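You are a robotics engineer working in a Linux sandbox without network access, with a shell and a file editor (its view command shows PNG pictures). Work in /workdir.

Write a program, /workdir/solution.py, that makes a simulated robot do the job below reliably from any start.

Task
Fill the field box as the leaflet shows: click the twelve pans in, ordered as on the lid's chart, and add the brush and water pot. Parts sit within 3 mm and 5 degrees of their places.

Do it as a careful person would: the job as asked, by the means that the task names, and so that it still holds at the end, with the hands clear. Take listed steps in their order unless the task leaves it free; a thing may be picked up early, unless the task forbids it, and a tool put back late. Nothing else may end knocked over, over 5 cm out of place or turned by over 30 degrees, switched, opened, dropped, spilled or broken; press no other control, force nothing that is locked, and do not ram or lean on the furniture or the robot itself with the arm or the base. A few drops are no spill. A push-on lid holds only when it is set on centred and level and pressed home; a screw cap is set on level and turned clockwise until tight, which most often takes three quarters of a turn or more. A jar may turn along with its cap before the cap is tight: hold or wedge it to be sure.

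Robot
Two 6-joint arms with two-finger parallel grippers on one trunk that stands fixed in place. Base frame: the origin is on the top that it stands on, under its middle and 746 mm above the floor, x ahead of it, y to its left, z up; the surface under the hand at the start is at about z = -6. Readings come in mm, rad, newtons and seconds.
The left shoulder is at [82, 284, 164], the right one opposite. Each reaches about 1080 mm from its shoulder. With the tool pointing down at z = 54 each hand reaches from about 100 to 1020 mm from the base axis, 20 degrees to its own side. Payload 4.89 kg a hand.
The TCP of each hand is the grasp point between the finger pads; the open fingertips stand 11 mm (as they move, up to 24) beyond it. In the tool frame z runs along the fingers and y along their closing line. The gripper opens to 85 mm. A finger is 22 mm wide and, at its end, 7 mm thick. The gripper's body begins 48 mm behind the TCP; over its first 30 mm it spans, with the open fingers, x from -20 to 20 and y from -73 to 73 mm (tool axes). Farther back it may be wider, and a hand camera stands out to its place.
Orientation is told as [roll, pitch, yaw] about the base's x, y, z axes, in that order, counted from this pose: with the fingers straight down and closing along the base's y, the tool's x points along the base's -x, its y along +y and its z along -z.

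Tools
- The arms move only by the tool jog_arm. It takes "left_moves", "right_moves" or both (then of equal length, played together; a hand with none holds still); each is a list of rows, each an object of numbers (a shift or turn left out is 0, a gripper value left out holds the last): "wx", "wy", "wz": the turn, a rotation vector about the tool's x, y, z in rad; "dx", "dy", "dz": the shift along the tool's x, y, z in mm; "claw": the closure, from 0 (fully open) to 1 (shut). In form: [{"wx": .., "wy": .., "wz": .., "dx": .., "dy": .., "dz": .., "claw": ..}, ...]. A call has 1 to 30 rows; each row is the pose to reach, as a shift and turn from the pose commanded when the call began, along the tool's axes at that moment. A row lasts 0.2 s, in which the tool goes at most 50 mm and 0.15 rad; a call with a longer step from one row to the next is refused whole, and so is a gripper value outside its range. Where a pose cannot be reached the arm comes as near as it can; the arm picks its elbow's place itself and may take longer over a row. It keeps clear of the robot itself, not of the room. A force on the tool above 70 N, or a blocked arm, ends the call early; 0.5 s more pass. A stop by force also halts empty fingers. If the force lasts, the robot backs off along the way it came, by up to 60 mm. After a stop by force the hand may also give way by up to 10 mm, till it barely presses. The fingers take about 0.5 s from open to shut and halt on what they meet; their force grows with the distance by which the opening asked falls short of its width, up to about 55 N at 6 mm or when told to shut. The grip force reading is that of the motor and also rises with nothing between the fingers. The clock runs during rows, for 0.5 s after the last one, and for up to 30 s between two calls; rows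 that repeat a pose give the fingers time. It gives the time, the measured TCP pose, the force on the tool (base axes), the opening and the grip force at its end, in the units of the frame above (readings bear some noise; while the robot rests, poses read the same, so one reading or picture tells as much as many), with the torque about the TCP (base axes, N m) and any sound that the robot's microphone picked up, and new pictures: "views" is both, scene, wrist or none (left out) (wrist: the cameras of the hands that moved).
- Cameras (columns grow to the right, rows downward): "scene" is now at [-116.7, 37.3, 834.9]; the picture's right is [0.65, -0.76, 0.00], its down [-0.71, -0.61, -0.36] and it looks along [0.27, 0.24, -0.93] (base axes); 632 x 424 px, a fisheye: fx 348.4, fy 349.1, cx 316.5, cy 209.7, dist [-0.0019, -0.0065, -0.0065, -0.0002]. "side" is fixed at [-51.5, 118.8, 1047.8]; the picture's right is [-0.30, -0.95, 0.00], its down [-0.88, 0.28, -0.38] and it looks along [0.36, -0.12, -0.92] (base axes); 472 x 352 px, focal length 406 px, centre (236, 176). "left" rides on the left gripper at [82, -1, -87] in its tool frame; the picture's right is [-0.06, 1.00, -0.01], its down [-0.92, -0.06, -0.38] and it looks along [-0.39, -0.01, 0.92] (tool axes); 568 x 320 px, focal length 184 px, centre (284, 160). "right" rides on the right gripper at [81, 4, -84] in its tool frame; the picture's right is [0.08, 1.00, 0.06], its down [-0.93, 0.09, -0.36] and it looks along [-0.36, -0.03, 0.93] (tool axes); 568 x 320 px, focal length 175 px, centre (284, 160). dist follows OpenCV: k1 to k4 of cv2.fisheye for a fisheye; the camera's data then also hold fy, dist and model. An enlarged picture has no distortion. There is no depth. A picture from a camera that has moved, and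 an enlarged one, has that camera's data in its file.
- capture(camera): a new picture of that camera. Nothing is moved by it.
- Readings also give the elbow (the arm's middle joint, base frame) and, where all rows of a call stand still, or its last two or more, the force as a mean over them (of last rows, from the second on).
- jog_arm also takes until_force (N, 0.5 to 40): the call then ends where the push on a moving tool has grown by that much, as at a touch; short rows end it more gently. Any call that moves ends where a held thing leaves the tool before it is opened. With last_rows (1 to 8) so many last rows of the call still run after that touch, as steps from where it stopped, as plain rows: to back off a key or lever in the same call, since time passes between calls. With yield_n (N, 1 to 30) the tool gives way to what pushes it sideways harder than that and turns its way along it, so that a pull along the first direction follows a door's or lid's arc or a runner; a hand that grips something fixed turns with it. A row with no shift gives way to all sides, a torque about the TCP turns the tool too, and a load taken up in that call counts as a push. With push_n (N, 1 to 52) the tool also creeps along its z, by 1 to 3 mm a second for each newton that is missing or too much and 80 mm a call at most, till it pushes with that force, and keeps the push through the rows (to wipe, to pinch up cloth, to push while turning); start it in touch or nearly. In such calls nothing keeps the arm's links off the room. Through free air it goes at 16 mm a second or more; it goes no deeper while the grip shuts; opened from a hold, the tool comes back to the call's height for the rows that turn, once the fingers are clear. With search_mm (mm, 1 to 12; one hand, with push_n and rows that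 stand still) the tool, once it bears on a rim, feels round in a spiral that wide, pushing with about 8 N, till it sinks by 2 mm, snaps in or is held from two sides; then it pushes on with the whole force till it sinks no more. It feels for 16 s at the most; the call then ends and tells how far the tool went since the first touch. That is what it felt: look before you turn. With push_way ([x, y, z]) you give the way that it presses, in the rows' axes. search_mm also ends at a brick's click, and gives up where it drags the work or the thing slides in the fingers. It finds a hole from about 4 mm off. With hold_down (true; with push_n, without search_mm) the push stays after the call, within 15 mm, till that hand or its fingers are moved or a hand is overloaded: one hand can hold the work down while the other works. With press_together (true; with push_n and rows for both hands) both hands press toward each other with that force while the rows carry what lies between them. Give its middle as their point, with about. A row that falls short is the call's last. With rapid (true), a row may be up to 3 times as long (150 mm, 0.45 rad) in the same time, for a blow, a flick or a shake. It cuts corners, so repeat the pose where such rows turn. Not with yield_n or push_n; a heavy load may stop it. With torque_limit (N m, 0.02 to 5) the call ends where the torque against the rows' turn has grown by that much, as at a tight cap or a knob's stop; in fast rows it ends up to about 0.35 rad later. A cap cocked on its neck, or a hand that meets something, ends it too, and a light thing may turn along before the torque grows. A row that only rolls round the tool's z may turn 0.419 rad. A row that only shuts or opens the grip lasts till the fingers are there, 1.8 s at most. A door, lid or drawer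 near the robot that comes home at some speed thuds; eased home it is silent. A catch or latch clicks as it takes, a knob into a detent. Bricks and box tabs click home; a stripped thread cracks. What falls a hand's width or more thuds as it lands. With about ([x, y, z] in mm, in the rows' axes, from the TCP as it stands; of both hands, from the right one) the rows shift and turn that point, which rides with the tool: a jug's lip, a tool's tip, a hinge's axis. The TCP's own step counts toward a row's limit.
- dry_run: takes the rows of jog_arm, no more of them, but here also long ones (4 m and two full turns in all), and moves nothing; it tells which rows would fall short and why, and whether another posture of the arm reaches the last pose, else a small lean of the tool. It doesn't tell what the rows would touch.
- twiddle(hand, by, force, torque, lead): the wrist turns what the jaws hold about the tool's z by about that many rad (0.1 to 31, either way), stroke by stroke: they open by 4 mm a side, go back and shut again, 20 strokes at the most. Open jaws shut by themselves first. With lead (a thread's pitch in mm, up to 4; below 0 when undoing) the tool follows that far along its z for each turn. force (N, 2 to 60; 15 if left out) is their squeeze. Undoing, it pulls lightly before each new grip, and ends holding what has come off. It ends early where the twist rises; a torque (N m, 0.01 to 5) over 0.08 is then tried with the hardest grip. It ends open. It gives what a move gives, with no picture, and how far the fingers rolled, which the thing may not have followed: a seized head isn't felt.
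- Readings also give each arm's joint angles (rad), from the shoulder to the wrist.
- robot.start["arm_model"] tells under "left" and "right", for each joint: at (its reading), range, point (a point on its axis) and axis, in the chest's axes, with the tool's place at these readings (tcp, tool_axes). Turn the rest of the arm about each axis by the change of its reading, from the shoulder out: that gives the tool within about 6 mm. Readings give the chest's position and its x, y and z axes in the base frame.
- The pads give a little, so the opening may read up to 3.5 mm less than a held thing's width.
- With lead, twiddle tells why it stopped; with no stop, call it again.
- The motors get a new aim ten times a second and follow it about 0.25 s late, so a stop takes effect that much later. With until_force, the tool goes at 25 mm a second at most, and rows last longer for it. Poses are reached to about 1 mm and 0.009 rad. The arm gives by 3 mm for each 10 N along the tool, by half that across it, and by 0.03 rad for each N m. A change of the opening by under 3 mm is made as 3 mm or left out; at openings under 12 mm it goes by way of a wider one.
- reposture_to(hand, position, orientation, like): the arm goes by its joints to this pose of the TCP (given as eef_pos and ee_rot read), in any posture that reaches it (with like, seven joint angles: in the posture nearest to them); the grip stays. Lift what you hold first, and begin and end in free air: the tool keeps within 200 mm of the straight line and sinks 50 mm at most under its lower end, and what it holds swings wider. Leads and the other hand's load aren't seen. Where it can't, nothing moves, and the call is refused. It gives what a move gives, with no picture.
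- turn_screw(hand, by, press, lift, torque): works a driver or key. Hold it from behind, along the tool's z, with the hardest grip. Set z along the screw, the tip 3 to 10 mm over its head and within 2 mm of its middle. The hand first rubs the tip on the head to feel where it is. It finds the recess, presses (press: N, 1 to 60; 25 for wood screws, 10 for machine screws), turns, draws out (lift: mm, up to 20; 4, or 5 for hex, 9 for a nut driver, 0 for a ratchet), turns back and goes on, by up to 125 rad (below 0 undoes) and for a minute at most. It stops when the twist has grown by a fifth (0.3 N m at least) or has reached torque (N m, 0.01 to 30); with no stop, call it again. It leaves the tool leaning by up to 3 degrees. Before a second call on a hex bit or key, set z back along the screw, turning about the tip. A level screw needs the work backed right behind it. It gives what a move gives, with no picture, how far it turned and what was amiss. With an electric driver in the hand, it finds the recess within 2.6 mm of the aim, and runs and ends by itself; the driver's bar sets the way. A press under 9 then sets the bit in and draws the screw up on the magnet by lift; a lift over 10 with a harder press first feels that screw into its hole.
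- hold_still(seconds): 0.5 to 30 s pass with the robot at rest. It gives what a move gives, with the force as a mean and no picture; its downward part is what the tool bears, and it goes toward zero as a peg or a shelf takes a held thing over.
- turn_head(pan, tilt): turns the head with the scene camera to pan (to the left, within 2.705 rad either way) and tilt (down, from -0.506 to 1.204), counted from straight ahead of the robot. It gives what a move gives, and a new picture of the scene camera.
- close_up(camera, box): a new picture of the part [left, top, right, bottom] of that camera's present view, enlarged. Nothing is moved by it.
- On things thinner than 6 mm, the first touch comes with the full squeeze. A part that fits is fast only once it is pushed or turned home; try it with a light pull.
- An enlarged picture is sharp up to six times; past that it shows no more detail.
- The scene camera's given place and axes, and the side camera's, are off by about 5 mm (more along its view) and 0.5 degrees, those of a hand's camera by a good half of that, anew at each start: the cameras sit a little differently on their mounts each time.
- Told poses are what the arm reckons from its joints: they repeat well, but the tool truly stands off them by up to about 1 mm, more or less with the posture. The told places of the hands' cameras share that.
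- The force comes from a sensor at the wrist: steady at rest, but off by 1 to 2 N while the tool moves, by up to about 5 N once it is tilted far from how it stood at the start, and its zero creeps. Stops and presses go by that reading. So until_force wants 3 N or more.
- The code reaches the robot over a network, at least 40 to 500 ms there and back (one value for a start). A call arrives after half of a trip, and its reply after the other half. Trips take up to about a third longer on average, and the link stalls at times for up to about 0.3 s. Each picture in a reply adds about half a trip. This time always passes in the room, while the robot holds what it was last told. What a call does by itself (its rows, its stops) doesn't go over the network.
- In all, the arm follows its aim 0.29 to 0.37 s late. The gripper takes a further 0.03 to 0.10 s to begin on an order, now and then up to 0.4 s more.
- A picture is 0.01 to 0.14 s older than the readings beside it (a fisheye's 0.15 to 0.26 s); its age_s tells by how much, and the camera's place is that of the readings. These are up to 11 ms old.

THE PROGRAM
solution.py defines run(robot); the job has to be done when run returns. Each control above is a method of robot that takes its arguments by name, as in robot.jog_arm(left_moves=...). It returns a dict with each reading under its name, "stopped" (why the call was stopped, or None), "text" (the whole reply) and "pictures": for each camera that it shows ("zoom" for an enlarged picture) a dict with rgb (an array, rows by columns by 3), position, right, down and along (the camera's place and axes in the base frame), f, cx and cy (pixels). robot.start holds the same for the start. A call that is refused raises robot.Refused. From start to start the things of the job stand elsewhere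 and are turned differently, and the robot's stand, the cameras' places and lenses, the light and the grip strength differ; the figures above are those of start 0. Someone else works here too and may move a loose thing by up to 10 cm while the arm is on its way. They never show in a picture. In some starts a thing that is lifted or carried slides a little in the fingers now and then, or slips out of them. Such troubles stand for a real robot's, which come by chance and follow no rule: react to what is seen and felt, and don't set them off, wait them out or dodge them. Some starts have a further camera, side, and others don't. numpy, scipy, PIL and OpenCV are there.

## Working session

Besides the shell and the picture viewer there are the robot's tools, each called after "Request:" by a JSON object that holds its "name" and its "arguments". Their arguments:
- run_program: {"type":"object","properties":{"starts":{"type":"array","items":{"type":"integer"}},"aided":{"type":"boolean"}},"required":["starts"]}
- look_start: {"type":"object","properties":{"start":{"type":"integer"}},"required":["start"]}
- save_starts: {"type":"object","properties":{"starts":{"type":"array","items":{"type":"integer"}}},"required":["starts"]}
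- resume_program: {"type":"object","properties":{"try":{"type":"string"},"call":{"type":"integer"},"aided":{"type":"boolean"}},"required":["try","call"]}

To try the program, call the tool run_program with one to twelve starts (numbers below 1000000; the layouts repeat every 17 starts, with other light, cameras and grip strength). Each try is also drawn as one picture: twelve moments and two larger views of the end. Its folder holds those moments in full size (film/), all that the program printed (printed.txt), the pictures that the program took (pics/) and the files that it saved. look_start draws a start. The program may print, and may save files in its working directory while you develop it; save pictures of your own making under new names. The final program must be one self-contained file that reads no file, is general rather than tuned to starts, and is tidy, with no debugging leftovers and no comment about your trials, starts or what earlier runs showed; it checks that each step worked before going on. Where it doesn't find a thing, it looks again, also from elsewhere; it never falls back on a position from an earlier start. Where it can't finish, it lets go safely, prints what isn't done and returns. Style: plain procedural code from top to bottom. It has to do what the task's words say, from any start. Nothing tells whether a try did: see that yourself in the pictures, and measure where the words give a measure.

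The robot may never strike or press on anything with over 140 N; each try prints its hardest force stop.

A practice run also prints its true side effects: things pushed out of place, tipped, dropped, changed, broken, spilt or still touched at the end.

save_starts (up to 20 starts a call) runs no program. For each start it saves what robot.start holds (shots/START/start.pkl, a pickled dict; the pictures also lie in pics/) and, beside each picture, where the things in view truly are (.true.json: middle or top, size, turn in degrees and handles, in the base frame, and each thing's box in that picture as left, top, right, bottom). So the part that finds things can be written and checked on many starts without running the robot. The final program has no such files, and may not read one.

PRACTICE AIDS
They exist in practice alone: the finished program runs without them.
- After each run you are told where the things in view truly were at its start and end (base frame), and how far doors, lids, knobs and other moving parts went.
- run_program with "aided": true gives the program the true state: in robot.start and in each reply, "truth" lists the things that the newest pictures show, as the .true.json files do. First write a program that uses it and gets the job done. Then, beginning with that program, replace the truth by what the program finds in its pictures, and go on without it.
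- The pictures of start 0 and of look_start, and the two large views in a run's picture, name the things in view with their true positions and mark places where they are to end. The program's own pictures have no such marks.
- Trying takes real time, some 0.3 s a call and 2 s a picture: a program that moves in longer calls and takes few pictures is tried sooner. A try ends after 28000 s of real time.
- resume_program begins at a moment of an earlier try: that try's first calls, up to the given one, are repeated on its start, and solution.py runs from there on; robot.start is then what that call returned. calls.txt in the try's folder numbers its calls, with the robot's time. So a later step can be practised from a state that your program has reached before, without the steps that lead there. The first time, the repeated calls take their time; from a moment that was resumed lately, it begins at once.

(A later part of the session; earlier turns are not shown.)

```bash
cd /workdir/dev/src; cat a_base.py b_plan.py
```

```text
"""Fills a watercolour field box: twelve pans as on the lid's chart, then the brush, then the water pot.

Lengths are in mm. A pose is [x, y, z, roll, pitch, yaw] in the base frame. The box is [x, y, z, yaw, size]:
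the middle of its steel plate, with x toward the pot's ring and y toward the lid, and a factor on all nominal sizes.
"""
from collections import namedtuple
from itertools import product
from types import SimpleNamespace

import cv2
import numpy as np
from scipy.ndimage import distance_transform_edt
from scipy.optimize import linear_sum_assignment
from scipy.spatial.distance import cdist
from scipy.spatial.transform import Rotation

SIDE = {'left': 1, 'right': -1}
TOOL_DOWN = np.diag([-1.0, 1.0, -1.0])
NOWHERE = np.full((1, 3), 1e6)

UPPER_ARM, FOREARM, HAND_LENGTH, WRIST_BACK, WRIST_ASIDE = 425, 392, 242, 100, 134
WIDE = 85
HOVER = 55
SQUEEZE = 3.2
TRAY_RIM = 14
LEANS = (0, 0.35, -0.35, 0.7, -0.7)
SIZES = (0.88, 0.94, 1.0, 1.06, 1.12)

# Next to the brush's cradles the fingers hold a pan off centre; in this order they overhang only empty seats.
SEATS = [(row, column) for row in (1, -1) for column in (0, 1, 3, 2, 4, 5)]
OFF_CENTRE = (-4, 4, 0, -4, 4, 0)
CRADLES, CRADLE_ACROSS = (-47.3, 23.7), (-8.5, -6.5, -3, 0, 3, 6.5, 8.5)
HANDLE_HALF, HANDLE_RADIUS = 56.2, 5.5
RING = 114.7

# A thing's pose is that of its top; the brush's is that of its handle's middle, with x toward the bristles.
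# A pan that has tumbled shows its back, a flank or an end, and the pot its wall; it is rolled on about its y till it
# is the right way up.
Shape = namedtuple('Shape', 'upright ends width height grip_depth turns slides')
SHAPES = {
    'pan': Shape('pan', (-9.5, 9.5), 30, 10.4, 5.2, 4, (0, 2.5, -2.5, 5, -5)),
    'brush': Shape('brush', (-56.2, 96.6), 11.4, 5.7, 3, 2, (0, 45, -45)),
    'pot': Shape('pot', (-21, 21), 42, 32.6, 14, 8, (0,)),
    'back': Shape('pan', (-9.5, 9.5), 30, 10.4, 6.5, 4, (0, 2.5, -2.5, 5, -5, 11, -11)),
    'flank': Shape('pan', (-5.2, 5.2), 30, 19, 7.5, 4, (0, 5, -5, 10, -10)),
    'end': Shape('pan', (-5.2, 5.2), 19, 30, 10, 4, (0, 5, -5)),
    'wall': Shape('pot', (-16.3, 16.3), 42, 42, 25.5, 4, (0, 5, -5)),
}
UPRIGHT = ('pan', 'brush', 'pot')
ROLLED = {'back': 'flank', 'flank': 'back', 'end': 'back', 'wall': 'pot'}
ROLL = 1.3


def turn_z(angle):
    return Rotation.from_euler('z', angle).as_matrix()


def unit(vectors):
    return vectors / (np.linalg.norm(vectors, axis=-1, keepdims=True) + 1e-12)


def wrap(angle, period=2 * np.pi):
    return (angle + period / 2) % period - period / 2


def tool_axes(pose):
    return Rotation.from_euler('xyz', pose[3:]).as_matrix() @ TOOL_DOWN


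def turn_of(pose):
    return Rotation.from_euler('xyz', pose[3:6])


def level_pose(point, yaw):
    return np.r_[point, 0.0, 0.0, yaw]


def raised(pose, height):
    return pose + [0, 0, height, 0, 0, 0]


def placed(pose, points):
    return pose[:3] + np.asarray(points, float) @ turn_of(pose).as_matrix().T


def chained(pose, step):
    return np.r_[placed(pose, step[:3]), (turn_of(pose) * turn_of(step)).as_euler('xyz')]


def inverse(pose):
    back = turn_of(pose).inv()
    return np.r_[-back.apply(pose[:3]), back.as_euler('xyz')]


def apart(first, second):
    return np.linalg.norm(first[:2] - second[:2])


def in_box(box, points):
    """Base coordinates of points given in the box's own frame at its nominal size."""
    return box[:3] + box[4] * np.asarray(points, float) @ turn_z(box[3]).T


def fingertip(opening):
    """How far the fingertips stand beyond the TCP."""
    return np.sqrt(57.15 ** 2 - (opening / 2 - 5.3) ** 2) - 32.5


def near_yaw(pose, yaw):
    return np.r_[pose[:5], yaw + wrap(pose[5] - yaw)]


def read_pose(job, hand):
    return np.r_[job.reading[hand + '_eef_pos'], job.reading[hand + '_ee_rot']]


def force_on(job, hand):
    return np.array(job.reading[hand + '_wrist_force'], float)


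def width_of(job, hand):
    return job.reading[hand + '_width']


def split_way(start, goals, shift, turn):
    poses = []
    for goal in goals:
        change = goal - start
        count = int(max(np.linalg.norm(change[:3]) / shift, abs(change[3:]).sum() / turn)) + 1
        poses += [start + change * (i + 1) / count for i in range(count)]
        start = goal
    return poses


def as_rows(start, poses, opening=None):
    axes = tool_axes(start)
    rows, last = [], np.zeros(3)
    for pose in poses:
        turn = Rotation.from_matrix(axes.T @ tool_axes(pose)).as_rotvec()
        long_way = turn * (1 - 2 * np.pi / (np.linalg.norm(turn) + 1e-9))
        last = long_way if np.linalg.norm(long_way - last) < np.linalg.norm(turn - last) else turn
        rows.append(dict(zip(('dx', 'dy', 'dz', 'wx', 'wy', 'wz'), np.r_[(pose - start)[:3] @ axes, last].tolist())))
        if opening is not None:
            rows[-1]['claw'] = float(np.clip(1 - opening / WIDE, 0, 1))
    return rows


def move(job, hand, goals, opening=None, step=40, settle=3, **limits):
    """Moves the hand through the goals; tells whether it got to the last one."""
    start = job.pose[hand]
    poses = split_way(start, goals, step, 0.135) + [goals[-1]] * settle
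    for first in range(0, len(poses), 22):
        batch = poses[first:first + 22]
        job.reading = job.robot.jog_arm(**{hand + '_moves': as_rows(start, batch, opening)}, **limits)
        job.heard += str(job.reading.get('heard', ''))
        start = batch[-1]
        job.pose[hand] = near_yaw(read_pose(job, hand), start[5])
        miss = abs(job.pose[hand] - start)
        if job.reading['stopped'] or miss[:3].max() > 15 or miss[3:].max() > 0.06:
            return False
    return True


def in_reach(job, hand, goals):
    rows = as_rows(job.pose[hand], split_way(job.pose[hand], goals, 400, 1.2), WIDE)
    return 'fall short' not in job.robot.dry_run(**{hand + '_moves': rows})['text']


def as_view(picture):
    return SimpleNamespace(
        rgb=picture['rgb'].astype(np.float32), origin=np.array(picture['position'], float), f=picture['f'],
        axes=np.array([picture['right'], picture['down'], picture['along']], float).T,
        centre=np.array([picture['cx'], picture['cy']]), fisheye=picture.get('model') == 'fisheye')


def project(view, points):
    local = (np.asarray(points, float) - view.origin) @ view.axes
    flat = local[..., :2] / np.maximum(local[..., 2:], 1.0)
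    if view.fisheye:
        radius = np.linalg.norm(flat, axis=-1, keepdims=True) + 1e-9
        flat = flat * np.arctan(radius) / radius
    return view.centre + view.f * flat


def rays(view, pixels):
    return np.concatenate([(pixels - view.centre) / view.f, np.ones(pixels.shape[:-1] + (1,))], -1) @ view.axes.T


def on_level(view, pixels, height):
    ray = rays(view, pixels)
    return view.origin + ray * (height - view.origin[2]) / ray[..., 2:]


def corrected(view, fix):
    return SimpleNamespace(**dict(vars(view), origin=view.origin + view.axes @ fix[:3],
                                  axes=view.axes @ Rotation.from_rotvec(fix[3:]).as_matrix()))


def sample(image, pixels):
    pixels = np.clip(pixels - 0.5, -9, 9999).astype(np.float32)
    return cv2.remap(image, pixels[..., 0], pixels[..., 1], cv2.INTER_LINEAR, borderValue=(np.nan,) * 3)


def square(centre, half):
    return centre + half * np.array([[1, 1, 0], [1, -1, 0], [-1, 1, 0], [-1, -1, 0]])


def circle(radius, count=64):
    angles = np.arange(count) * 2 * np.pi / count
    return radius * np.c_[np.cos(angles), np.sin(angles), np.zeros(count)]


def lens(job, camera):
    """The camera as it stands now, without a new picture."""
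    view = job.lens[camera]
    if camera not in SIDE:
        return view
    pose = job.pose[camera]
    axes = tool_axes(pose)
    return SimpleNamespace(**dict(vars(view), origin=pose[:3] + axes @ view.origin, axes=axes @ view.axes))


def look(job, camera, points):
    """An enlarged picture that takes in the points."""
    whole = lens(job, camera)
    pixels = project(whole, points)
    size = np.array(whole.rgb.shape[1::-1])
    low = np.clip(pixels.min(0), 0, size - 30)
    high = np.clip(pixels.max(0), low + 30, size)
    view = as_view(job.robot.close_up(camera=camera, box=[int(v) for v in (*low, *high)])['pictures']['zoom'])
    view.camera = camera
    return corrected(view, job.fix.get(camera, np.zeros(6)))


def plan_of(views, centre, half, grain):
    """The views as one picture from straight above, true to scale at the centre's height."""
    corner = centre - np.r_[half, 0]
    x, y = np.meshgrid(np.arange(0, 2 * half[0], grain), np.arange(0, 2 * half[1], grain))
    points = corner + np.stack([x, y, 0 * x], -1)
    rgb = np.zeros(points.shape, np.float32)
    inset = np.ones(x.shape)
    for view in views:
        pixels = project(view, points)
        margin = np.minimum(pixels, view.rgb.shape[1::-1] - pixels).min(-1)
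        blur = 0.35 * grain * view.f / np.linalg.norm(centre - view.origin)
        better = margin > inset
        rgb[better] = sample(cv2.GaussianBlur(view.rgb, (0, 0), blur), pixels)[better]
        inset[better] = margin[better]
    seen = inset > 1
    nearest = distance_transform_edt(~seen, return_distances=False, return_indices=True)
    return SimpleNamespace(rgb=rgb[tuple(nearest)], points=points, seen=seen, grain=grain)


def scan(plan, image, angles, score):
    """Scores every place of the plan at every angle; gives the best score and its angle for each place.

    score gets mean(x, y, length, width), the image's mean over that rectangle of the turned frame.
    """
    size = int(np.hypot(*image.shape)) + 2
    best, best_angle = np.full(image.shape, -np.inf, np.float32), np.zeros(image.shape)
    for angle in angles:
        turn = turn_z(angle)[:2, :2]
        shift = np.array(image.shape[::-1]) / 2 - turn @ [size / 2, size / 2]
        turned = cv2.warpAffine(image, np.c_[turn, shift], (size, size), borderMode=cv2.BORDER_REPLICATE,
                                flags=cv2.INTER_LINEAR | cv2.WARP_INVERSE_MAP)
        blurred = {}

        def mean(x, y, length, width):
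            kernel = tuple(int(side / plan.grain / 2) * 2 + 1 for side in (length, width))
            if kernel not in blurred:
                blurred[kernel] = cv2.blur(turned, kernel)
            return cv2.warpAffine(blurred[kernel], np.c_[turn, shift - turn @ [x, y] / plan.grain],
                                  image.shape[::-1], borderMode=cv2.BORDER_REPLICATE)

        value = score(mean)
        best_angle[value > best] = angle
        best = np.maximum(best, value)
    return np.where(plan.seen, best, -np.inf), best_angle


def peaks(plan, scores, angles, least, spacing, most):
    scores, found = scores.copy(), []
    while len(found) < most and scores.max() > least:
        row, column = np.unravel_index(scores.argmax(), scores.shape)
        found.append((plan.points[row, column].copy(), angles[row, column], scores[row, column]))
        cv2.circle(scores, (int(column), int(row)), int(spacing / plan.grain), least, -1)
    return found


def whiteness(rgb):
    return np.log(rgb.min(-1) + 25)


def redness(rgb):
    return np.log((rgb[..., 0] + 8) / (rgb[..., 1] + 8))


def spot_box(views, centre, half, angles, scales):
    """The box is a pale plate and a pale chart, each in a dark frame, with a dark ring at one end."""
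    plan = plan_of(views, centre, half, 2.0)
    image = np.log(plan.rgb.max(-1) + 25)
    found = []
    for s in scales:
        def score(mean):
            steps = [mean(0, s * inner, 140, 2) - mean(0, s * outer, 140, 2)
                     for inner, outer in ((-53, -61), (53, 61), (182, 190))]
            steps += [mean(s * side * 79, s * y, 2, 90) - mean(s * side * 86, s * y, 2, 90)
                      for side in (1, -1) for y in (0, 128)]
            steps.append(mean(0, 0, 120, 14) - mean(s * 117, 0, 30, 30))
            return np.minimum(steps, 0.8).mean(0)
        found += [(*peak, s) for peak in peaks(plan, *scan(plan, image, angles, score), 0.35, 50, 1)]
    return max(found, key=lambda peak: peak[2], default=None)


def spot_leaflet(views, table):
    """The leaflet's foot is a pale margin between its dark edge and its printed border."""
    plan = plan_of(views, np.array([500, 0, table]), (220, 500), 1.5)

    def margin(mean, y, width):
        pale = mean(5, y, 1, width)
        return np.minimum(pale - mean(-0.5, y, 1, width), 0.3) + 4 * np.minimum(pale - mean(9.5, y, 1, width), 0.06)

    def score(mean):
        along = sum(margin(mean, y, 70) for y in range(-175, 176, 70))
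        ends = sum(margin(mean, side * 195, 24) - abs(margin(mean, side * 224, 24)) for side in (1, -1))
        return (along + ends) / 8
    angles = np.radians(np.arange(-30, 30, 0.5))
    return peaks(plan, *scan(plan, whiteness(plan.rgb), angles, score), 0.2, 30, 1)


def spot_table_edge(views, table, side):
    plan = plan_of(views, np.array([520, side * 630, table]), (200, 170), 2.0)

    def score(mean):
        return np.min([abs(mean(x, 4, 90, 2) - mean(x, -4, 90, 2)) for x in (-135, -45, 45, 135)], 0)
    plan.seen &= abs(plan.points[..., 0] - 520) < 2
    return peaks(plan, *scan(plan, np.log(plan.rgb[..., 0] + 25), np.radians(np.arange(-20, 20)), score), 0.12, 20, 1)


def spot_pans(plan, s):
    def score(mean):
        steps = [mean(side * 8.95 * s, 0, 1, 21) - mean(side * 6.2 * s, 0, 1, 21) for side in (1, -1)]
        steps += [mean(0, side * 14.45 * s, 11, 1) - mean(0, side * 11.7 * s, 11, 1) for side in (1, -1)]
        return np.min(steps, 0)
    return peaks(plan, *scan(plan, whiteness(plan.rgb), np.radians(np.arange(0, 180, 6)), score), 0.08, 14, 200)


def spot_brush(plan, s):
    def score(mean):
        return np.min([mean(x * s, 0, 20, 5) - np.maximum(mean(x * s, 9, 20, 2), mean(x * s, -9, 20, 2))
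                       for x in (-45, -15, 15, 45)], 0)
    return peaks(plan, *scan(plan, redness(plan.rgb), np.radians(np.arange(0, 180, 3)), score), 0.4, 60, 3)


def spot_pots(plans, s):
    """The pot's rim is two circles of edges, whichever side of them is the brighter."""
    grain = plans[0].grain
    span = np.arange(-int(24 / grain), int(24 / grain) + 1) * grain
    offset = span + 1j * span[:, None]
    ring = sum(np.exp(-((abs(offset) - radius * s) / 0.7) ** 2) for radius in (18.3, 20.8))
    kernel = ring / ring.sum() * np.exp(2j * np.angle(offset))
    scores = []
    for plan in plans:
        image = cv2.GaussianBlur(np.log(plan.rgb + 25), (0, 0), 0.7)
        slope = cv2.Sobel(image, -1, 1, 0) + 1j * cv2.Sobel(image, -1, 0, 1)
        edge = (slope ** 2).sum(-1) / ((abs(slope) ** 2).sum(-1) + 0.05)
        scores.append(sum(cv2.filter2D(share(edge).copy(), -1, share(kernel).copy()) for share in (np.real, np.imag)))
    return peaks(plans[0], np.min(scores, 0), 0 * scores[0], 0.5, 35, 3)
```

```bash
cd /workdir/dev/src; cat c_fit.py c_tumbled.py d_way.py
```

```text
def rectangle(half_x, half_y, count, corner):
    """Points along a rectangle's sides, and the outward direction at each."""
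    along, one = np.linspace(-1, 1, count), np.ones(count)
    points = [np.c_[along * (half_x - corner), one * half_y, 0 * one],
              np.c_[one * half_x, along * (half_y - corner), 0 * one]]
    normals = np.repeat([[0, 1, 0], [1, 0, 0], [0, -1, 0], [-1, 0, 0]], count, axis=0)
    return np.vstack(points + [-side for side in points]), normals


def first_steps(colours, level, least):
    """Where the level first rises clearly along each row of colours."""
    complete = np.isfinite(colours).all((1, 2))
    colours = np.nan_to_num(colours)
    rows = np.arange(len(colours))
    rise = level(colours[:, 14:-6]) - level(colours[:, 6:-14])
    clear = rise > np.maximum(least, 0.5 * rise.max(1, keepdims=True))
    first = clear.argmax(1) + 10
    near = first[:, None] + np.arange(-4, 11)
    change = colours[rows, first + 5] - colours[rows, first - 4]
    slope = (np.gradient(colours, axis=1)[rows[:, None], near] * change[:, None]).sum(-1)
    weights = np.maximum(slope, 0) ** 3 + 1e-9
    return (weights * near).sum(1) / weights.sum(1), complete & clear.any(1)


def fit_outline(views, image_of, outline, level, least, guess, slack, reaches, within=0.35):
    """Fits a flat outline to the edges in the views; slack tells how far each value may be off its guess.

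    Gives the values and, for each view, which points of the outline lie on an edge.
    """
    points, normals = outline
    values, slack = np.array(guess, float), np.array(slack, float)
    for reach in reaches:
        edges = []
        for view in views:
            at = image_of(values, view, points)
            across = (image_of(values, view, points + np.cross([0, 0, 1], normals)) - at) @ [[0, 1], [-1, 0]]
            across /= ((image_of(values, view, points + normals) - at) * across).sum(1, keepdims=True) + 1e-9
            step = np.clip(np.median(np.linalg.norm(across, axis=1)) / 4, 0.1, 0.25)
            offsets = np.arange(-reach - 10 * step, reach + 10.5 * step, step)
            lines = image_of(values, view, points[:, None] + offsets[:, None] * normals[:, None])
            index, found = first_steps(sample(cv2.GaussianBlur(view.rgb, (0, 0), 0.7), lines), level, least)
            on_edge = points + (offsets[0] + step * index)[:, None] * normals
            edges.append((image_of(values, view, on_edge), across, found))
        found = np.concatenate([edge[2] for edge in edges])

        def misses(values):
            return np.concatenate([((image_of(values, view, points) - pixels) * across).sum(1)
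                                   for view, (pixels, across, _) in zip(views, edges)])

        for tolerance in np.geomspace(reach, 1.5 * step, 7):
            miss = misses(values)
            slopes = np.array([misses(values + nudge) - miss for nudge in np.diag(slack) * 1e-4]) * 1e4
            weights = 10 * found / (1 + (miss / tolerance) ** 2) ** 2
            pull = slopes @ (weights * miss) + (values - guess) / (slack + 1e-12)
            values -= slack * np.linalg.solve((slopes * weights) @ slopes.T + np.eye(len(slack)), pull)
    return values, np.where(found, abs(misses(values)), np.inf).reshape(len(views), -1) < np.maximum(within, 3 * step)


def without_lines(view, point, width):
    """The view with those dark lines wiped out that are, at the point's distance, thinner than the width."""
    size = int(width * view.f / np.linalg.norm(view.origin - point) / 2) * 2 + 1
    return SimpleNamespace(**dict(vars(view), rgb=cv2.morphologyEx(view.rgb, cv2.MORPH_CLOSE, np.ones((size, size)))))


def fit_box(views, guess, slack):
    """Fits the steel plate. The values are x, y, z, yaw and size, then a correction of the camera.

    A wall seen at a slant mirrors the plate, so that side is no measure of the size.
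    """
    points, normals = rectangle(83, 57.85, 40, 4)
    eye = (views[0].origin - guess[:3]) @ turn_z(guess[3]) / guess[4]
    slant = ((points - eye) * normals).sum(1) / eye[2]
    open_to_view = (slant > -0.03) & (slant < (0.6 if slack[4] else 9))
    points, normals = points[open_to_view], normals[open_to_view]
    values, hits = fit_outline([without_lines(view, guess[:3], 3.3) for view in views],
                               lambda v, view, p: project(corrected(view, v[5:]), in_box(v, p)),
                               (points, normals), lambda rgb: -whiteness(rgb), 0.3,
                               np.r_[guess, np.zeros(6)][:11], np.r_[slack, np.zeros(6)][:11], (5, 3, 1.5))
    sides = np.c_[normals[:, 0] != 0, normals[:, 1] > 0, normals[:, 1] < 0]
    return values, (hits @ sides.astype(int)).min()


def fit_pan(views, guess, slack, s):
    """Fits the edge of the paint, into which the white rim blurs a little; gives the pose and how well it was seen."""
    half = s * np.array([8.4, 13.9, 1])
    pixel = np.linalg.norm(views[0].origin - guess[:3]) / views[0].f
    values, hits = fit_outline(views, lambda v, view, p: project(view, placed(v, p * (1 - v[6] / half))),
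                               rectangle(*half[:2], 16, 2), whiteness, 0.1, np.r_[guess, 0.3 * pixel],
                               np.r_[slack, 0.3 * pixel], (3, 1.5, 1))
    return values[:6], hits.mean()


def fit_brush(views, guess, slack, s):
    """Fits the red handle, which its sheen makes look thinner; gives the brush's pose and how well it was seen."""
    def image_of(values, view, points):
        axis = placed(values, [1, 0, 0]) - values[:3]
        side = np.cross(view.origin - values[:3], axis)
        side /= np.linalg.norm(side)
        if (view.origin - values[:3]) @ axis < -HANDLE_HALF * s:
            points = np.where(points[..., :1] < 0, points * [1, 1, -1], points)
        points = points * (1 - (values[6] + values[7] * points[..., :1] / HANDLE_HALF) * [0, 1, 0])
        return project(view, values[:3] + s * points @ [axis, side, np.cross(axis, side)])

    sides = [[x, side * HANDLE_RADIUS, 0] for side in (1, -1) for x in np.linspace(-50, 52, 20)]
    ends = [[end * HANDLE_HALF, y, z] for end, z in ((-1, 3.5), (1, HANDLE_RADIUS)) for y in np.linspace(-1.5, 1.5, 6)]
    normals = np.repeat([[0, 1, 0], [0, -1, 0], [-1, 0, 0], [1, 0, 0]], [20, 20, 6, 6], axis=0)
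    values, hits = fit_outline(views, image_of, (np.array(sides + ends), normals),
                               lambda rgb: -np.minimum(redness(rgb), 0.8), 0.15,
                               np.r_[guess, 0.05, 0], np.r_[slack, 0.15, 0.1], (5, 3, 2), abs(normals) @ [1.5, 0.7, 0])
    return values[:6], min(hits[:, :40].mean(), 3 * hits[:, 40:].mean())


def fit_pot(views, guess, slack, s):
    """Fits the rim, height by height; gives the pot's pose and how well it was seen."""
    found = [(guess[:3], 0, 0)]
    for height in np.arange(-slack[2], slack[2] + 0.1, 0.7):
        plans = [plan_of([view], guess[:3] + [0, 0, height], (36, 36), 0.4) for view in views]
        found += spot_pots(plans, s)
    point, _, score = max(found, key=lambda peak: peak[2])
    return level_pose(point, guess[5]), score


FITS = {'pan': fit_pan, 'brush': fit_brush, 'pot': fit_pot}


def patch(view, pose, half_x, half_y):
    x, y = np.meshgrid(np.linspace(-half_x, half_x, 40), np.linspace(-half_y, half_y, 40))
    return np.nan_to_num(sample(view.rgb, project(view, placed(pose, np.stack([x, y, 0 * x], -1))))).reshape(-1, 3)


def best_view(views, point):
    def inset(view):
        pixel = project(view, point)
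        return min(*pixel, *(view.rgb.shape[1::-1] - pixel))
    return max(views, key=inset)


def read_chart(views, box):
    """The colours of the twelve swatches as shares of the paper's white, and that white."""
    colours, whites = [], []
    for row, column in SEATS:
        pose = level_pose(in_box(box, [(column - 2.5) * 25.8, 130.5 + 26.5 * row, 0]), box[3])
        view = best_view(views, pose[:3])
        colours.append(np.median(patch(view, pose, 7, 13), 0))
        whites.append(np.percentile(patch(view, pose, 14.5 * box[4], 21 * box[4]), 85, 0) + 1)
    return (np.divide(colours, whites) - 0.08) / 0.92, np.median(whites, 0)


def colour_gaps(job, view, pose):
    """How unlike each swatch the paint of this pan is."""
    swatches, white = job.chart[view.camera]
    if view.camera in SIDE:
        rim = sample(view.rgb, project(view, placed(pose, job.box[4] * rectangle(8.95, 14.45, 16, 2)[0]))[None])[0]
        white = white * ((np.median(np.nan_to_num(rim), 0) + 1) / white).max()
    colour = np.median(patch(view, pose, 6, 11), 0) / white
    return np.linalg.norm(np.geomspace(1 / 1.3, 1.3, 9)[:, None, None] * colour - swatches, axis=2).min(0)


def find_pans(views, centre, half, s):
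    slack = [5, 5, 6 if views[0].camera in SIDE else 1, 0, 0, 0.2]
    fits = [fit_pan([best_view(views, point)], level_pose(point, yaw), slack, s)
            for point, yaw, _ in spot_pans(plan_of(views, centre + [0, 0, 14], half, 1.0), s)]
    return [pose for pose, share in fits if share > 0.8]


def find_brushes(views, centre, half, s):
    """The bristles are at that end of the handle which goes on in yellow and then brown."""
    poses = []
    for point, yaw, _ in spot_brush(plan_of(views, centre + [0, 0, 9], half, 1.5), s):
        x, y = np.meshgrid(np.arange(-130, 131.0) * s, [-10, -2, 0, 2, 10])
        points = placed(level_pose(point, yaw), np.stack([x, y, 0 * x], -1))
        strips = np.ma.masked_invalid([sample(view.rgb, project(view, points)) for view in views])
        strip = strips.mean(0).filled(50)
        line = strip[1:4].mean(0)
        middle = 100 + np.convolve(redness(line), np.ones(113), 'same')[100:161].argmax()
        yellow = np.log((line[:, 1] + 8) / (line[:, 2] + 8))
        odd = abs(np.log((line + 8) / (strip[[0, 4]] + 8))).sum(-1).min(0)
        ends = [yellow[middle + end * 65] + odd[middle + end * np.arange(60, 88)].mean() for end in (1, -1)]
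        poses.append(level_pose(points[2, middle], yaw + np.pi * np.argmax(ends)))
    return poses


def find_pots(views, centre, half, s):
    plan = plan_of(views, centre + [0, 0, 37 * s], half, 1.0)
    return [level_pose(point, 0) for point, _, score in spot_pots([plan], s) if score > 0.62]


FINDS = {'pan': find_pans, 'brush': find_brushes, 'pot': find_pots}


def changed_points(plan, earlier):
    """Where two plans differ by more than a slight shift or another exposure would explain."""
    now, then = np.log(plan.rgb + 25), np.log(earlier.rgb + 25)
    then += np.median(now - then, (0, 1))
    change = np.max([np.maximum(one - cv2.dilate(other, None), cv2.erode(other, None) - one)
                     for one, other in ((now, then), (then, now))], (0, 3))
    return plan.points[::2, ::2][cv2.blur(np.clip(change, 0, 0.3), (8, 8))[::2, ::2] > 0.07]


def edge_map(view, point, blur):
    """The view's edges: their direction as a doubled angle, faint and strong ones alike, and their strength."""
    scale = view.f / np.linalg.norm(view.origin - point)
    image = cv2.GaussianBlur(np.log(view.rgb + 25), (0, 0), max(0.5 * scale, 0.7))
    slope = (cv2.Sobel(image, -1, 1, 0) + 1j * cv2.Sobel(image, -1, 0, 1)) * scale / 8
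    edge = (slope ** 2).sum(-1)
    nearby = cv2.dilate(abs(edge), np.ones((int(scale) * 2 + 3,) * 2))
    layers = np.dstack([edge.real, edge.imag, abs(edge)]) / (nearby[..., None] + [0.0003, 0.0003, 0.01])
    return cv2.GaussianBlur(layers * np.hypot(1, 2 * blur), (0, 0), blur * scale).astype(np.float32)


def pan_body(s):
    """Points on a pan's faces and edges, as shares of its half size, and the ways along and out of the edges."""
    grid = np.array(list(product((-1, -0.6, 0, 0.6, 1), (-1, -0.76, -0.38, 0, 0.38, 0.76, 1), (-1, -0.35, 0.35, 1))))
    rims, faces = (grid[(abs(grid) == 1).sum(1) == count] for count in (2, 1))
    return SimpleNamespace(half=s * np.array([9.2, 14.7, 4.9]), is_round=False, height=14, least_score=0.2,
                           faces=faces, rims=rims, along=1.0 * (abs(rims) < 1), outward=np.trunc(rims))


def pot_body(s):
    """The same for the pot, as seen from its +x. It is too shiny to have a plain face."""
    ring, up = circle(1, 16), np.array([0, 0, 1])
    rims = np.vstack([ring + up, ring - up, list(product([0.1], (1, -1), (-0.7, -0.25, 0.25, 0.7)))])
    on_ends = abs(rims[:, 2:]) == 1
    along, outward = np.where(on_ends, np.cross(up, rims), up), np.where(on_ends, rims, [1, 0, 0])
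    return SimpleNamespace(half=s * np.array([20.8, 20.8, 16.8]), is_round=True, height=26, least_score=0.25,
                           faces=rims[:0], rims=rims, along=along, outward=outward)


BODIES = {'pan': pan_body, 'pot': pot_body}


def body_scores(view, edges, middles, turns, body):
    """How well the body shows in the view at each of these poses: with edges along its own, and none on its faces."""
    sight = unit(view.origin - middles)
    if body.is_round:
        across = unit(np.cross(turns[..., 2], sight))
        turns = np.stack([np.cross(across, turns[..., 2]), across, turns[..., 2]], -1)
    eye = sight[:, None] @ turns
    points = np.vstack([body.rims * body.half, body.faces * body.half, np.eye(3), np.zeros(3)])
    pixels = project(view, middles[:, None] + points @ turns.swapaxes(1, 2))
    on_rims, on_faces = np.split(np.nan_to_num(sample(edges, pixels[:, :-4])), [len(body.rims)], 1)
    way = body.along @ (pixels[:, -4:-1] - pixels[:, -1:]) @ [1, 1j]
    agreement = -(on_rims[..., :2] @ [1, 1j] * way.conj() / way).real
    rim_weights = np.clip((body.outward * eye).max(-1) / 0.2 - 0.3, 0, 1) * np.sqrt(1 - (eye[:, 0] @ body.along.T) ** 2)
    face_weights = np.maximum(eye[:, 0] @ np.trunc(body.faces).T - 0.25, 0)
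    face_weights /= face_weights.sum(1, keepdims=True)
    return (agreement * rim_weights).sum(1) / 25 - (on_faces[..., 2] * face_weights).sum(1)


def fit_bodies(views, weights, seeds, floor, body):
    """Finds such bodies, turned any way, by climbing from the seeds; gives their middles, axes and scores."""
    random = np.random.default_rng(0)
    middles = np.repeat(seeds, 100, 0) + random.normal(0, 1, (len(seeds) * 100, 3))
    lying = random.choice([[0, 0], [0, 90], [90, 0]], len(middles), p=[0.5, 0.4, 0.1])
    turns = (Rotation.from_euler('xyz', random.normal(0, [0.25, 0.25, 9], middles.shape)).as_matrix()
             @ Rotation.from_euler('xy', lying, degrees=True).as_matrix())

    def rate(middles, turns):
        seen = np.dot(weights, [body_scores(view, edges, middles, turns, body) for view, edges in zip(views, maps)])
        up = abs(turns[:, 2])
        if body.is_round:
            up = np.c_[np.hypot(up[:, 0], up[:, 1]), 0 * seen, up[:, 2]]
        foot = middles[:, 2] - up @ body.half - floor
        return seen - 0.1 * np.median(up, 1) - np.maximum(0.003 * foot, -0.03 * (foot + 1))

    telling = slice(2 * body.is_round, 3)
    for blur, keep, rounds in ((1.5, 1500, 0), (1.2, 600, 25), (0.6, 300, 40), (0.3, 300, 60)):
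        maps = [edge_map(view, seeds.mean(0), blur) for view in views]
        scores = np.concatenate([rate(middles[i:i + 3000], turns[i:i + 3000]) for i in range(0, len(middles), 3000)])
        for _ in range(rounds):
            steps = random.normal(0, blur, (len(middles), 6)) * random.uniform(0.2, 1.5, (len(middles), 1))
            shifted = middles + steps[:, :3]
            turned = Rotation.from_rotvec(steps[:, 3:] / (0.87 * body.half[0])).as_matrix() @ turns
            new = rate(shifted, turned)
            better = new > scores
            middles[better], turns[better], scores[better] = shifted[better], turned[better], new[better]
        order = np.argsort(-scores)
        cells = np.c_[middles[order, :2] / 8, 1.4 * abs(turns[order, :, telling]).reshape(len(order), -1)].round()
        order = order[np.sort(np.unique(cells, axis=0, return_index=True)[1])][:keep]
        middles, turns, scores = middles[order], turns[order], scores[order]
    return middles, turns, scores


def facing_view(views, pose):
    return max(views, key=lambda view: placed(inverse(pose), view.origin)[2])


def as_tumbled(body, middle, turn, yaw, s):
    """The body as a thing. Of the two ways in which its x may point, it takes the one nearer to the yaw."""
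    if body.is_round:
        across = unit(np.cross(turn[:, 2], [0, 0, 1]))
        turn = np.c_[np.cross(across, turn[:, 2]), across, turn[:, 2]]
    up = abs(turn[2]).argmax()
    kind = (('wall', 'wall', 'pot') if body.is_round else ('flank', 'end', 'back'))[up]
    x, z = turn[:, (2, 2, 0)[up]], turn[:, up]
    x, z = x * np.sign(x @ turn_z(yaw)[:, 0]), z * np.sign(z[2])
    angles = Rotation.from_matrix(np.c_[x, np.cross(z, x), z]).as_euler('xyz')
    return SimpleNamespace(kind=kind, pose=np.r_[middle + z * s * SHAPES[kind].height / 2, angles], rims=NOWHERE)


def toward_bottom(views, pose, s):
    """The pose of a pot on its wall, turned so that x points away from its mouth, which is the darker end."""
    def brightness(pose):
        end = chained(pose, np.array([s * SHAPES['wall'].ends[1], 0, -s * SHAPES['wall'].height / 2, 0, np.pi / 2, 0]))
        return np.percentile(patch(facing_view(views, end), end, 10, 10), 25)
    return max(pose, chained(pose, level_pose([0, 0, 0], np.pi)), key=brightness)


def place_of(job, part):
    return level_pose(in_box(job.box, part.place), job.box[3])


def over_box(job, points):
    x, y, _ = ((points - job.box[:3]) @ turn_z(job.box[3]) / job.box[4]).T
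    return (abs(x) < 87) & (abs(y - 64) < 126)


def outline_of(job, kind, pose):
    (back, front), width = SHAPES[kind].ends, SHAPES[kind].width
    count = 60 if kind == 'brush' else 16
    points = circle(front) if kind == 'pot' else rectangle((front - back) / 2, width / 2, count, 0)[0]
    return placed(pose, job.box[4] * (points + [(front + back) / 2, 0, 0]))


def obstacles(job, but=None):
    """Points on the tops of all things known to be on the table."""
    frame, rails = rectangle(85, 60, 40, 0)[0], rectangle(11.8, 17.3, 6, 0)[0]
    box = [frame + [0, 0, 14], frame * 1.045 + [0, 0, 14], frame + [0, 128, 6], circle(23.5) + [RING, 0, 8]]
    box += [rails + [*part.place[:2], 3] for part in job.parts if part.kind == 'pan']
    box += [[x + face, y, 13 if abs(y) > 6 else 7] for x, face, y in product(CRADLES, (-1.5, 1.5), CRADLE_ACROSS)]
    return np.vstack([job.leaflet, in_box(job.box, np.vstack(box))]
                     + [outline_of(job, thing.kind, thing.pose) for thing in job.things if thing is not but]
                     + [outline_of(job, part.kind, place_of(job, part)) for part in job.parts if part.done])


def from_arms(job, points):
    """The distance from the nearer arm's foot."""
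    return np.min([np.linalg.norm((points - shoulder)[..., :2], axis=-1) for shoulder in job.shoulder.values()], 0)


def heading(job, hand, wrist):
    x, y = wrist[:2] - job.shoulder[hand][:2]
    return np.arctan2(y, x) + SIDE[hand] * np.arcsin(min(WRIST_ASIDE / np.hypot(x, y), 0.95))


def unwound(job, hand, pose):
    """The same pose, its yaw counted so that the last joint stays within its range."""
    return near_yaw(pose, heading(job, hand, placed(pose, [0, 0, HAND_LENGTH])))


def arm_balls(job, hand, pose):
    """Middles and radii of balls round the camera, the gripper, the wrist's joints and the elbow."""
    camera, gripper, flange, wrist = placed(pose, [[-85, 0, 100], [10, 0, 100], [0, 0, 170], [0, 0, HAND_LENGTH]])
    across = turn_z(heading(job, hand, wrist))[:, 1]
    ahead = np.cross(across, wrist - flange)
    middle = wrist - WRIST_BACK * ahead / np.linalg.norm(ahead)
    outer = middle + SIDE[hand] * WRIST_ASIDE * across
    reach = outer - job.shoulder[hand]
    length = np.linalg.norm(reach)
    bend = np.arccos(min((UPPER_ARM ** 2 + length ** 2 - FOREARM ** 2) / (2 * UPPER_ARM * length), 1))
    elbow = job.shoulder[hand] + Rotation.from_rotvec(-bend * across).apply(reach) * UPPER_ARM / length
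    return np.array([camera, gripper, flange, wrist, middle, outer, elbow]), np.array([30, 60, 50, 60, 60, 60, 65])


def arm_gap(job, hand, pose, points):
    """The least distance of the arm from the points, from the table and from its ends, where a wall may stand."""
    balls, radii = arm_balls(job, hand, pose)
    gaps = [cdist(balls, points).min(1), balls[:, 2] - job.table - TRAY_RIM]
    gaps += [(point - balls) @ outward + 10 for point, outward in job.ends.values()]
    return (gaps - radii).min()


def finger_gap(pose, opening, points):
    x, y, z = ((points - pose[:3]) @ tool_axes(pose)).T
    blocks = ((11, opening / 2 + 7, fingertip(opening)), (14, opening / 2 + 22, fingertip(opening) - 16))
    return min(np.max([abs(x) - half_x, abs(y) - half_y, z - end], 0).min() for half_x, half_y, end in blocks)


def ways_to(job, hand, goal):
    """Ways to the goal, the best first: straight, or along the free lane between the robot and the leaflet."""
    start = job.pose[hand]
    high = max(start[2], goal[2])
    ways = [[np.r_[start[:2], high, start[3:]], np.r_[goal[:2], high, goal[3:]], goal]]
    for near, far in ((280, 360), (350, 400)):
        entry, leave = (np.r_[np.clip(pose[:2], [near, -300], [far, 300]), pose[2:]] for pose in (start, goal))
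        ways.append([entry, leave, goal])
    if apart(start, goal) > 150:
        ways.append(ways.pop(0))

    def lack(way):
        least = min(arm_gap(job, hand, pose, job.leaflet) for pose in split_way(start, way, 30, 0.2))
        return round(max(10 - least, 0) / 10)
    return sorted(ways, key=lack)


def travel(job, hand, goal, opening=None, onward=()):
    """Takes the hand to the goal, provided that it can go on from there through the poses onward."""
    park(job, 'left' if hand == 'right' else 'right')
    goal = unwound(job, hand, goal)
    beyond = [unwound(job, hand, pose) for pose in onward]
    for way in ways_to(job, hand, goal):
        if in_reach(job, hand, way + beyond):
            job.busy = hand
            job.trail += [job.pose[hand]] + way[:-1]
            return move(job, hand, way, opening)
    return False


def rest_pose(hand):
    return level_pose([470, SIDE[hand] * 280, 450], 0)


def park(job, hand):
    """Takes the hand high up, out of the way of the other hand and of the head's view; if need be, the way it came."""
    while job.busy == hand:
        ways = ways_to(job, hand, rest_pose(hand))
        if any(in_reach(job, hand, way) and move(job, hand, way) for way in ways) or not job.trail:
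            job.busy, job.trail = None, []
        else:
            move(job, hand, [job.trail.pop()])


def shift(job, hand, goal, opening=None, **how):
    """A short straight move."""
    return move(job, hand, [near_yaw(goal, job.pose[hand][5])], opening, **how)


def lower(job, hand, goal, step):
    """Goes down toward the goal till something is touched; gives the height that is left."""
    shift(job, hand, goal, step=step, until_force=4)
    return job.pose[hand][2] - goal[2]
```

```bash
cd /workdir/dev/src; cat e_find.py
```

```text
def tiles(job):
    return [np.array([x, y, job.table]) for x in (150, 470) for y in (450, 150, -150, -450)]


def head_views(job):
    for hand in SIDE:
        park(job, hand)
    return [look(job, 'scene', square(tile, 180)) for tile in tiles(job)]


def overviews(job):
    """Gives views of the table, each set with the stretch that it covers: from the head, then from the hands."""
    views = head_views(job)
    map_room(job, views)
    yield views, np.array([310, 0, job.table]), (330, 620)
    for x, y in product((190, 440), (330, 110, -110, -330)):
        hand = 'left' if y > 0 else 'right'
        tile, stand = np.array([x, y, job.table]), np.array([340, 0.75 * y, job.table + 330])
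        if travel(job, hand, level_pose(stand, SIDE[hand] * (2.4 if x < 340 else 0.7)), WIDE):
            yield [look(job, hand, square(tile, 170))], tile, (200, 200)


def map_room(job, views):
    """Notes the leaflet, the table's ends and the clear stretches of its top."""
    for point, angle, _ in spot_leaflet(views, job.table):
        slope = [[190 * up - 7, y, 265 * up] for up in np.linspace(0, 1, 23) for y in range(-210, 211, 15)]
        job.leaflet = placed(level_pose(point, angle), slope)
    for side in SIDE.values():
        for point, angle, _ in spot_table_edge(views, job.table, side):
            job.ends[side] = point, side * turn_z(angle)[:, 1]
    plan = plan_of(views, np.array([300, 0, job.table]), (220, 460), 3.0)
    contrast = cv2.morphologyEx(np.log(plan.rgb + 25), cv2.MORPH_GRADIENT, np.ones((2, 2), np.uint8)).max(-1)
    job.clutter = plan.points[contrast > 0.12]


def forget(job, thing):
    job.things = [other for other in job.things if other is not thing]


def on_table(job, view, point):
    """Rules out what is printed on the leaflet and what lies beyond the table's ends."""
    return (cdist(np.linspace(point, view.origin, 100), job.leaflet).min() > 12
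            and all((end - point) @ outward > 0 for end, outward in job.ends.values()))


def suits(thing, part):
    return thing.kind == part.kind and (part.kind != 'pan' or thing.gaps[part.seat] < thing.gaps.min() + 0.15)


def is_in_place(job, thing):
    return any(part.done and suits(thing, part) and apart(thing.pose, place_of(job, part)) < 9 for part in job.parts)


def is_ring(job, view, thing):
    """The empty ring can look like the rim of a pot that stands in the line of sight to it."""
    seeming = on_level(view, project(view, in_box(job.box, [RING, 0, 3])), thing.pose[2])
    return thing.kind == 'pot' and apart(thing.pose, seeming) < 6


def doubts_on(job, thing):
    """How often a close look or a grip found no such thing there."""
    return sum(apart(thing.pose, other.pose) < 15 and (other.kind == thing.kind or {other.kind, thing.kind} < {*ROLLED})
               for other in job.doubts)


def notice(job, views, centre, half, kinds):
    """Adds the loose things in the views to those that are known, and gives them."""
    seen = []
    for kind in kinds:
        for pose in FINDS[kind](views, centre, half, job.box[4]):
            view = best_view(views, pose[:3])
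            thing = SimpleNamespace(kind=kind, pose=pose, gaps=colour_gaps(job, view, pose), rims=NOWHERE)
            if (on_table(job, view, pose[:3]) and not is_in_place(job, thing) and not is_ring(job, view, thing)
                    and doubts_on(job, thing) < 3 and all(apart(pose, other.pose) > 12 for other in seen)):
                seen.append(thing)
    job.things = seen + [old for old in job.things
                         if all(old.kind != new.kind or apart(old.pose, new.pose) > 20 for new in seen)]
    return seen


def tumbled_things(job, views, weights, body, seeds, yaw):
    """The bodies round the seeds that are none of the known things, each with its score, the best first."""
    known = [thing.pose for thing in job.things if thing.kind != 'brush']
    known += [place_of(job, part) for part in job.parts if part.done]
    known = np.vstack([NOWHERE] + [placed(pose, [0, 0, -5]) for pose in known])
    fits = fit_bodies(views, weights, seeds, job.table + 4 * over_box(job, seeds).all(), body)
    return [(as_tumbled(body, middle, turn, yaw, job.box[4]), score) for middle, turn, score in zip(*fits)
            if score > body.least_score and cdist([middle], known).min() > 8
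            and cdist([middle[:2]], seeds[:, :2]).min() < 5]


def from_slips(job, thing):
    return min((apart(thing.pose, slip) for slip in job.slips), default=np.inf)


def notice_tumbled(job, views, part):
    """Looks for a tumbled pan or pot where the head's views have changed, and adds it to the known things."""
    body, found = BODIES[part.kind](job.box[4]), []
    for view, earlier, tile in zip(views, part.earlier, tiles(job)):
        plans = [plan_of([one], tile + [0, 0, body.height], (175, 165), 1.5) for one in (view, earlier)]
        seeds = changed_points(*plans)
        seeds = seeds[(from_arms(job, seeds) > 160) & (abs(seeds[:, 1]) < 480)]
        if len(seeds):
            new = tumbled_things(job, [view, earlier], [1, -0.4], body, seeds, 0)
            found += [(thing, score) for thing, score in new if on_table(job, view, thing.pose[:3])]

    def merit(thing, score):
        return score - 0.1 * doubts_on(job, thing) - np.clip(from_slips(job, thing) - 80, 0, 200) / 2000
    best = max(found, key=lambda pair: merit(*pair), default=None)
    if best and merit(*best) > 0.25:
        job.things.append(best[0])


def match(job, part):
    """The known thing that belongs in this place. The pans are shared out among all the empty seats at once."""
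    things = [thing for thing in job.things if thing.kind == part.kind]
    if part.kind != 'pan' or not things:
        return next(iter(things), None)
    empty = [other.seat for other in job.parts if other.kind == 'pan' and not other.done]
    gaps = np.array([thing.gaps[empty] for thing in things])
    for row, column in zip(*linear_sum_assignment(np.minimum(gaps, 0.5) ** 2)):
        if empty[column] == part.seat and gaps[row, column] < 0.4 and suits(things[row], part):
            return things[row]
    return None


def wanted(job, part):
    """The known thing that belongs in this place, or else a tumbled one, which may turn out to."""
    tumbled = (thing for thing in job.things if thing.kind in ROLLED and SHAPES[thing.kind].upright == part.kind)
    return match(job, part) or next(tumbled, None)


def search(job, part):
    """Looks round till the part is found. A pan must be plainly of the right colour, or all the others be found too."""
    def found():
        thing = wanted(job, part)
        return thing and (thing.kind != 'pan' or thing.gaps[part.seat] < min(np.sort(thing.gaps)[1] - 0.1, 0.15)
                          or all(match(job, other) for other in job.parts if other.kind == 'pan' and not other.done))

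    for may_have_tumbled in (job.slips and len(job.doubts) < 5, True):
        for views, centre, half in [] if found() else overviews(job):
            from_head = views[0].camera == 'scene'
            if from_head:
                follow_box(job, views)
            notice(job, views, centre, half, UPRIGHT)
            if from_head and may_have_tumbled and part.kind in BODIES and not wanted(job, part):
                notice_tumbled(job, views, part)
            if found():
                break
    if not wanted(job, part):
        raise RuntimeError(f'the {part.name} is nowhere to be seen')
    return wanted(job, part)


def follow_box(job, views, reach=130, scales=None):
    """Takes up the box's new pose if the views show that it was moved; tells whether they show it."""
    angles = job.box[3] + np.radians(np.arange(-44, 45, 2))
    spot = spot_box(views, job.box[:3], (reach + 200, reach + 200), angles, scales or job.box[4:])
    if spot:
        job.box = np.r_[spot[0], spot[1], spot[3]]
    return spot is not None


def sight_box(job, hand, facing, height, opening=None):
    """Goes over the box and measures it, following it if it was moved; gives the view of it, or None."""
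    gauged = hand in job.gauge
    slack = [9, 9, 0.3, 0.1, 0] if gauged else [9, 9, 0, 0.1, 0.05]
    if gauged:
        job.box[[2, 4]] = job.gauge[hand]
    for _ in range(4):
        middle = level_pose(job.box[:3], job.box[3] + facing)
        camera_back = job.box[4] * (83 - 25 * abs(np.sin(facing))) - 10
        stand = chained(middle, level_pose([job.lens[hand].origin[0] - camera_back, 0, height], 0))
        if not travel(job, hand, stand, opening):
            return None
        view = look(job, hand, in_box(job.box, rectangle(103, 78, 2, 0)[0]))
        values, hits = fit_box([view], job.box, slack)
        if (hits < 18 or not gauged) and follow_box(job, [view], 0, None if gauged else SIZES):
            values, hits = fit_box([view], job.box, slack)
        if hits >= (10 if gauged else 20) and apart(values, middle) < 12:
            job.box = np.r_[values[:2], job.box[2], values[3:5]]
            return view
        if travel(job, hand, raised(stand, 230 - height)):
            follow_box(job, [look(job, hand, square(job.box[:3], 300))])
    return None


def calibrate(job, hand):
    """Finds how the hand's camera sits, from three views of the box and a touch on its plate, and reads the chart.

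    Fails if the box is moved meanwhile.
    """
    views, boxes = [], []
    for facing, height in ((np.pi / 2, 230), (0, 100), (np.pi, 100)):
        views.append(sight_box(job, hand, facing, height, WIDE))
        boxes.append(job.box)
        if not views[-1]:
            return False
    box = (boxes[1] + boxes[2]) / 2
    guess = np.r_[box, (box - boxes[1])[:3] @ views[1].axes, 0, 0, 0]
    values, hits = fit_box(views, guess, [9, 9, 9, 0.1, 0.05, 4, 4, 4, 0.01, 0.01, 0.01])
    box, fix = values[:5], values[5:]
    if hits < 20 or np.linalg.norm(fix[:3]) > 15 or not SIZES[0] < box[4] < SIZES[-1]:
        return False
    chart = look(job, hand, in_box(box, rectangle(85, 60, 2, 0)[0] + [0, 130, 0]))
    job.chart[hand] = read_chart([corrected(chart, fix)], box)
    plate = raised(level_pose(in_box(box, [-12, 0, -1]), box[3] + np.pi), fingertip(4))
    shift(job, hand, raised(plate, 30), 4)
    error = lower(job, hand, raised(plate, -15), 0.7) - 15
    shift(job, hand, raised(plate, HOVER), settle=0)
    if abs(error) > 12 or not sight_box(job, hand, np.pi, 100, WIDE) or apart(job.box, boxes[2]) > 2:
        return False
    job.box = box + [0, 0, error, 0, 0]
    job.fix[hand] = fix + np.r_[error * views[0].axes[2], 0, 0, 0]
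    job.gauge[hand] = job.box[[2, 4]]
    job.table = job.box[2] - 6 * job.box[4]
    return True


def find_box(job):
    for views, centre, half in overviews(job):
        spot = spot_box(views, centre, half, np.radians(np.arange(-180, 180, 3)), SIZES[1:-1])
        if spot:
            job.box = np.r_[spot[0], spot[1], spot[3]]
            return True
    return False


def set_up(job):
    """Clears the view, finds the box, brings the three cameras into agreement on it and takes stock."""
    for hand in sorted(SIDE, key=lambda hand: -SIDE[hand] * job.pose[hand][1]):
        move(job, hand, [np.r_[job.pose[hand][:2], 350, job.pose[hand][3:]]], WIDE, settle=0)
    for hand in sorted(SIDE, key=lambda hand: SIDE[hand] * job.pose[hand][1]):
        move(job, hand, [rest_pose(hand)])
    job.lens['scene'] = as_view(job.robot.turn_head(pan=0, tilt=1.15)['pictures']['scene'])
    for _ in range(4):
        if find_box(job) and all(hand in job.fix or calibrate(job, hand) for hand in SIDE):
            break
    else:
        raise RuntimeError('the box could not be found and measured')
    views = head_views(job)
    spot = spot_box(views, job.box[:3], (220, 220), job.box[3:4], job.box[4:])
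    if spot and apart(spot[0], job.box) < 30:
        job.fix['scene'] = np.r_[(job.box[:3] - spot[0]) @ views[0].axes, 0, 0, 0]
        views = [corrected(view, job.fix['scene']) for view in views]
    map_room(job, views)
    follow_box(job, views)
    job.chart['scene'] = read_chart(views, job.box)
    notice(job, views, np.array([310, 0, job.table]), (330, 620), UPRIGHT)
    job.parts[0].earlier = views
```

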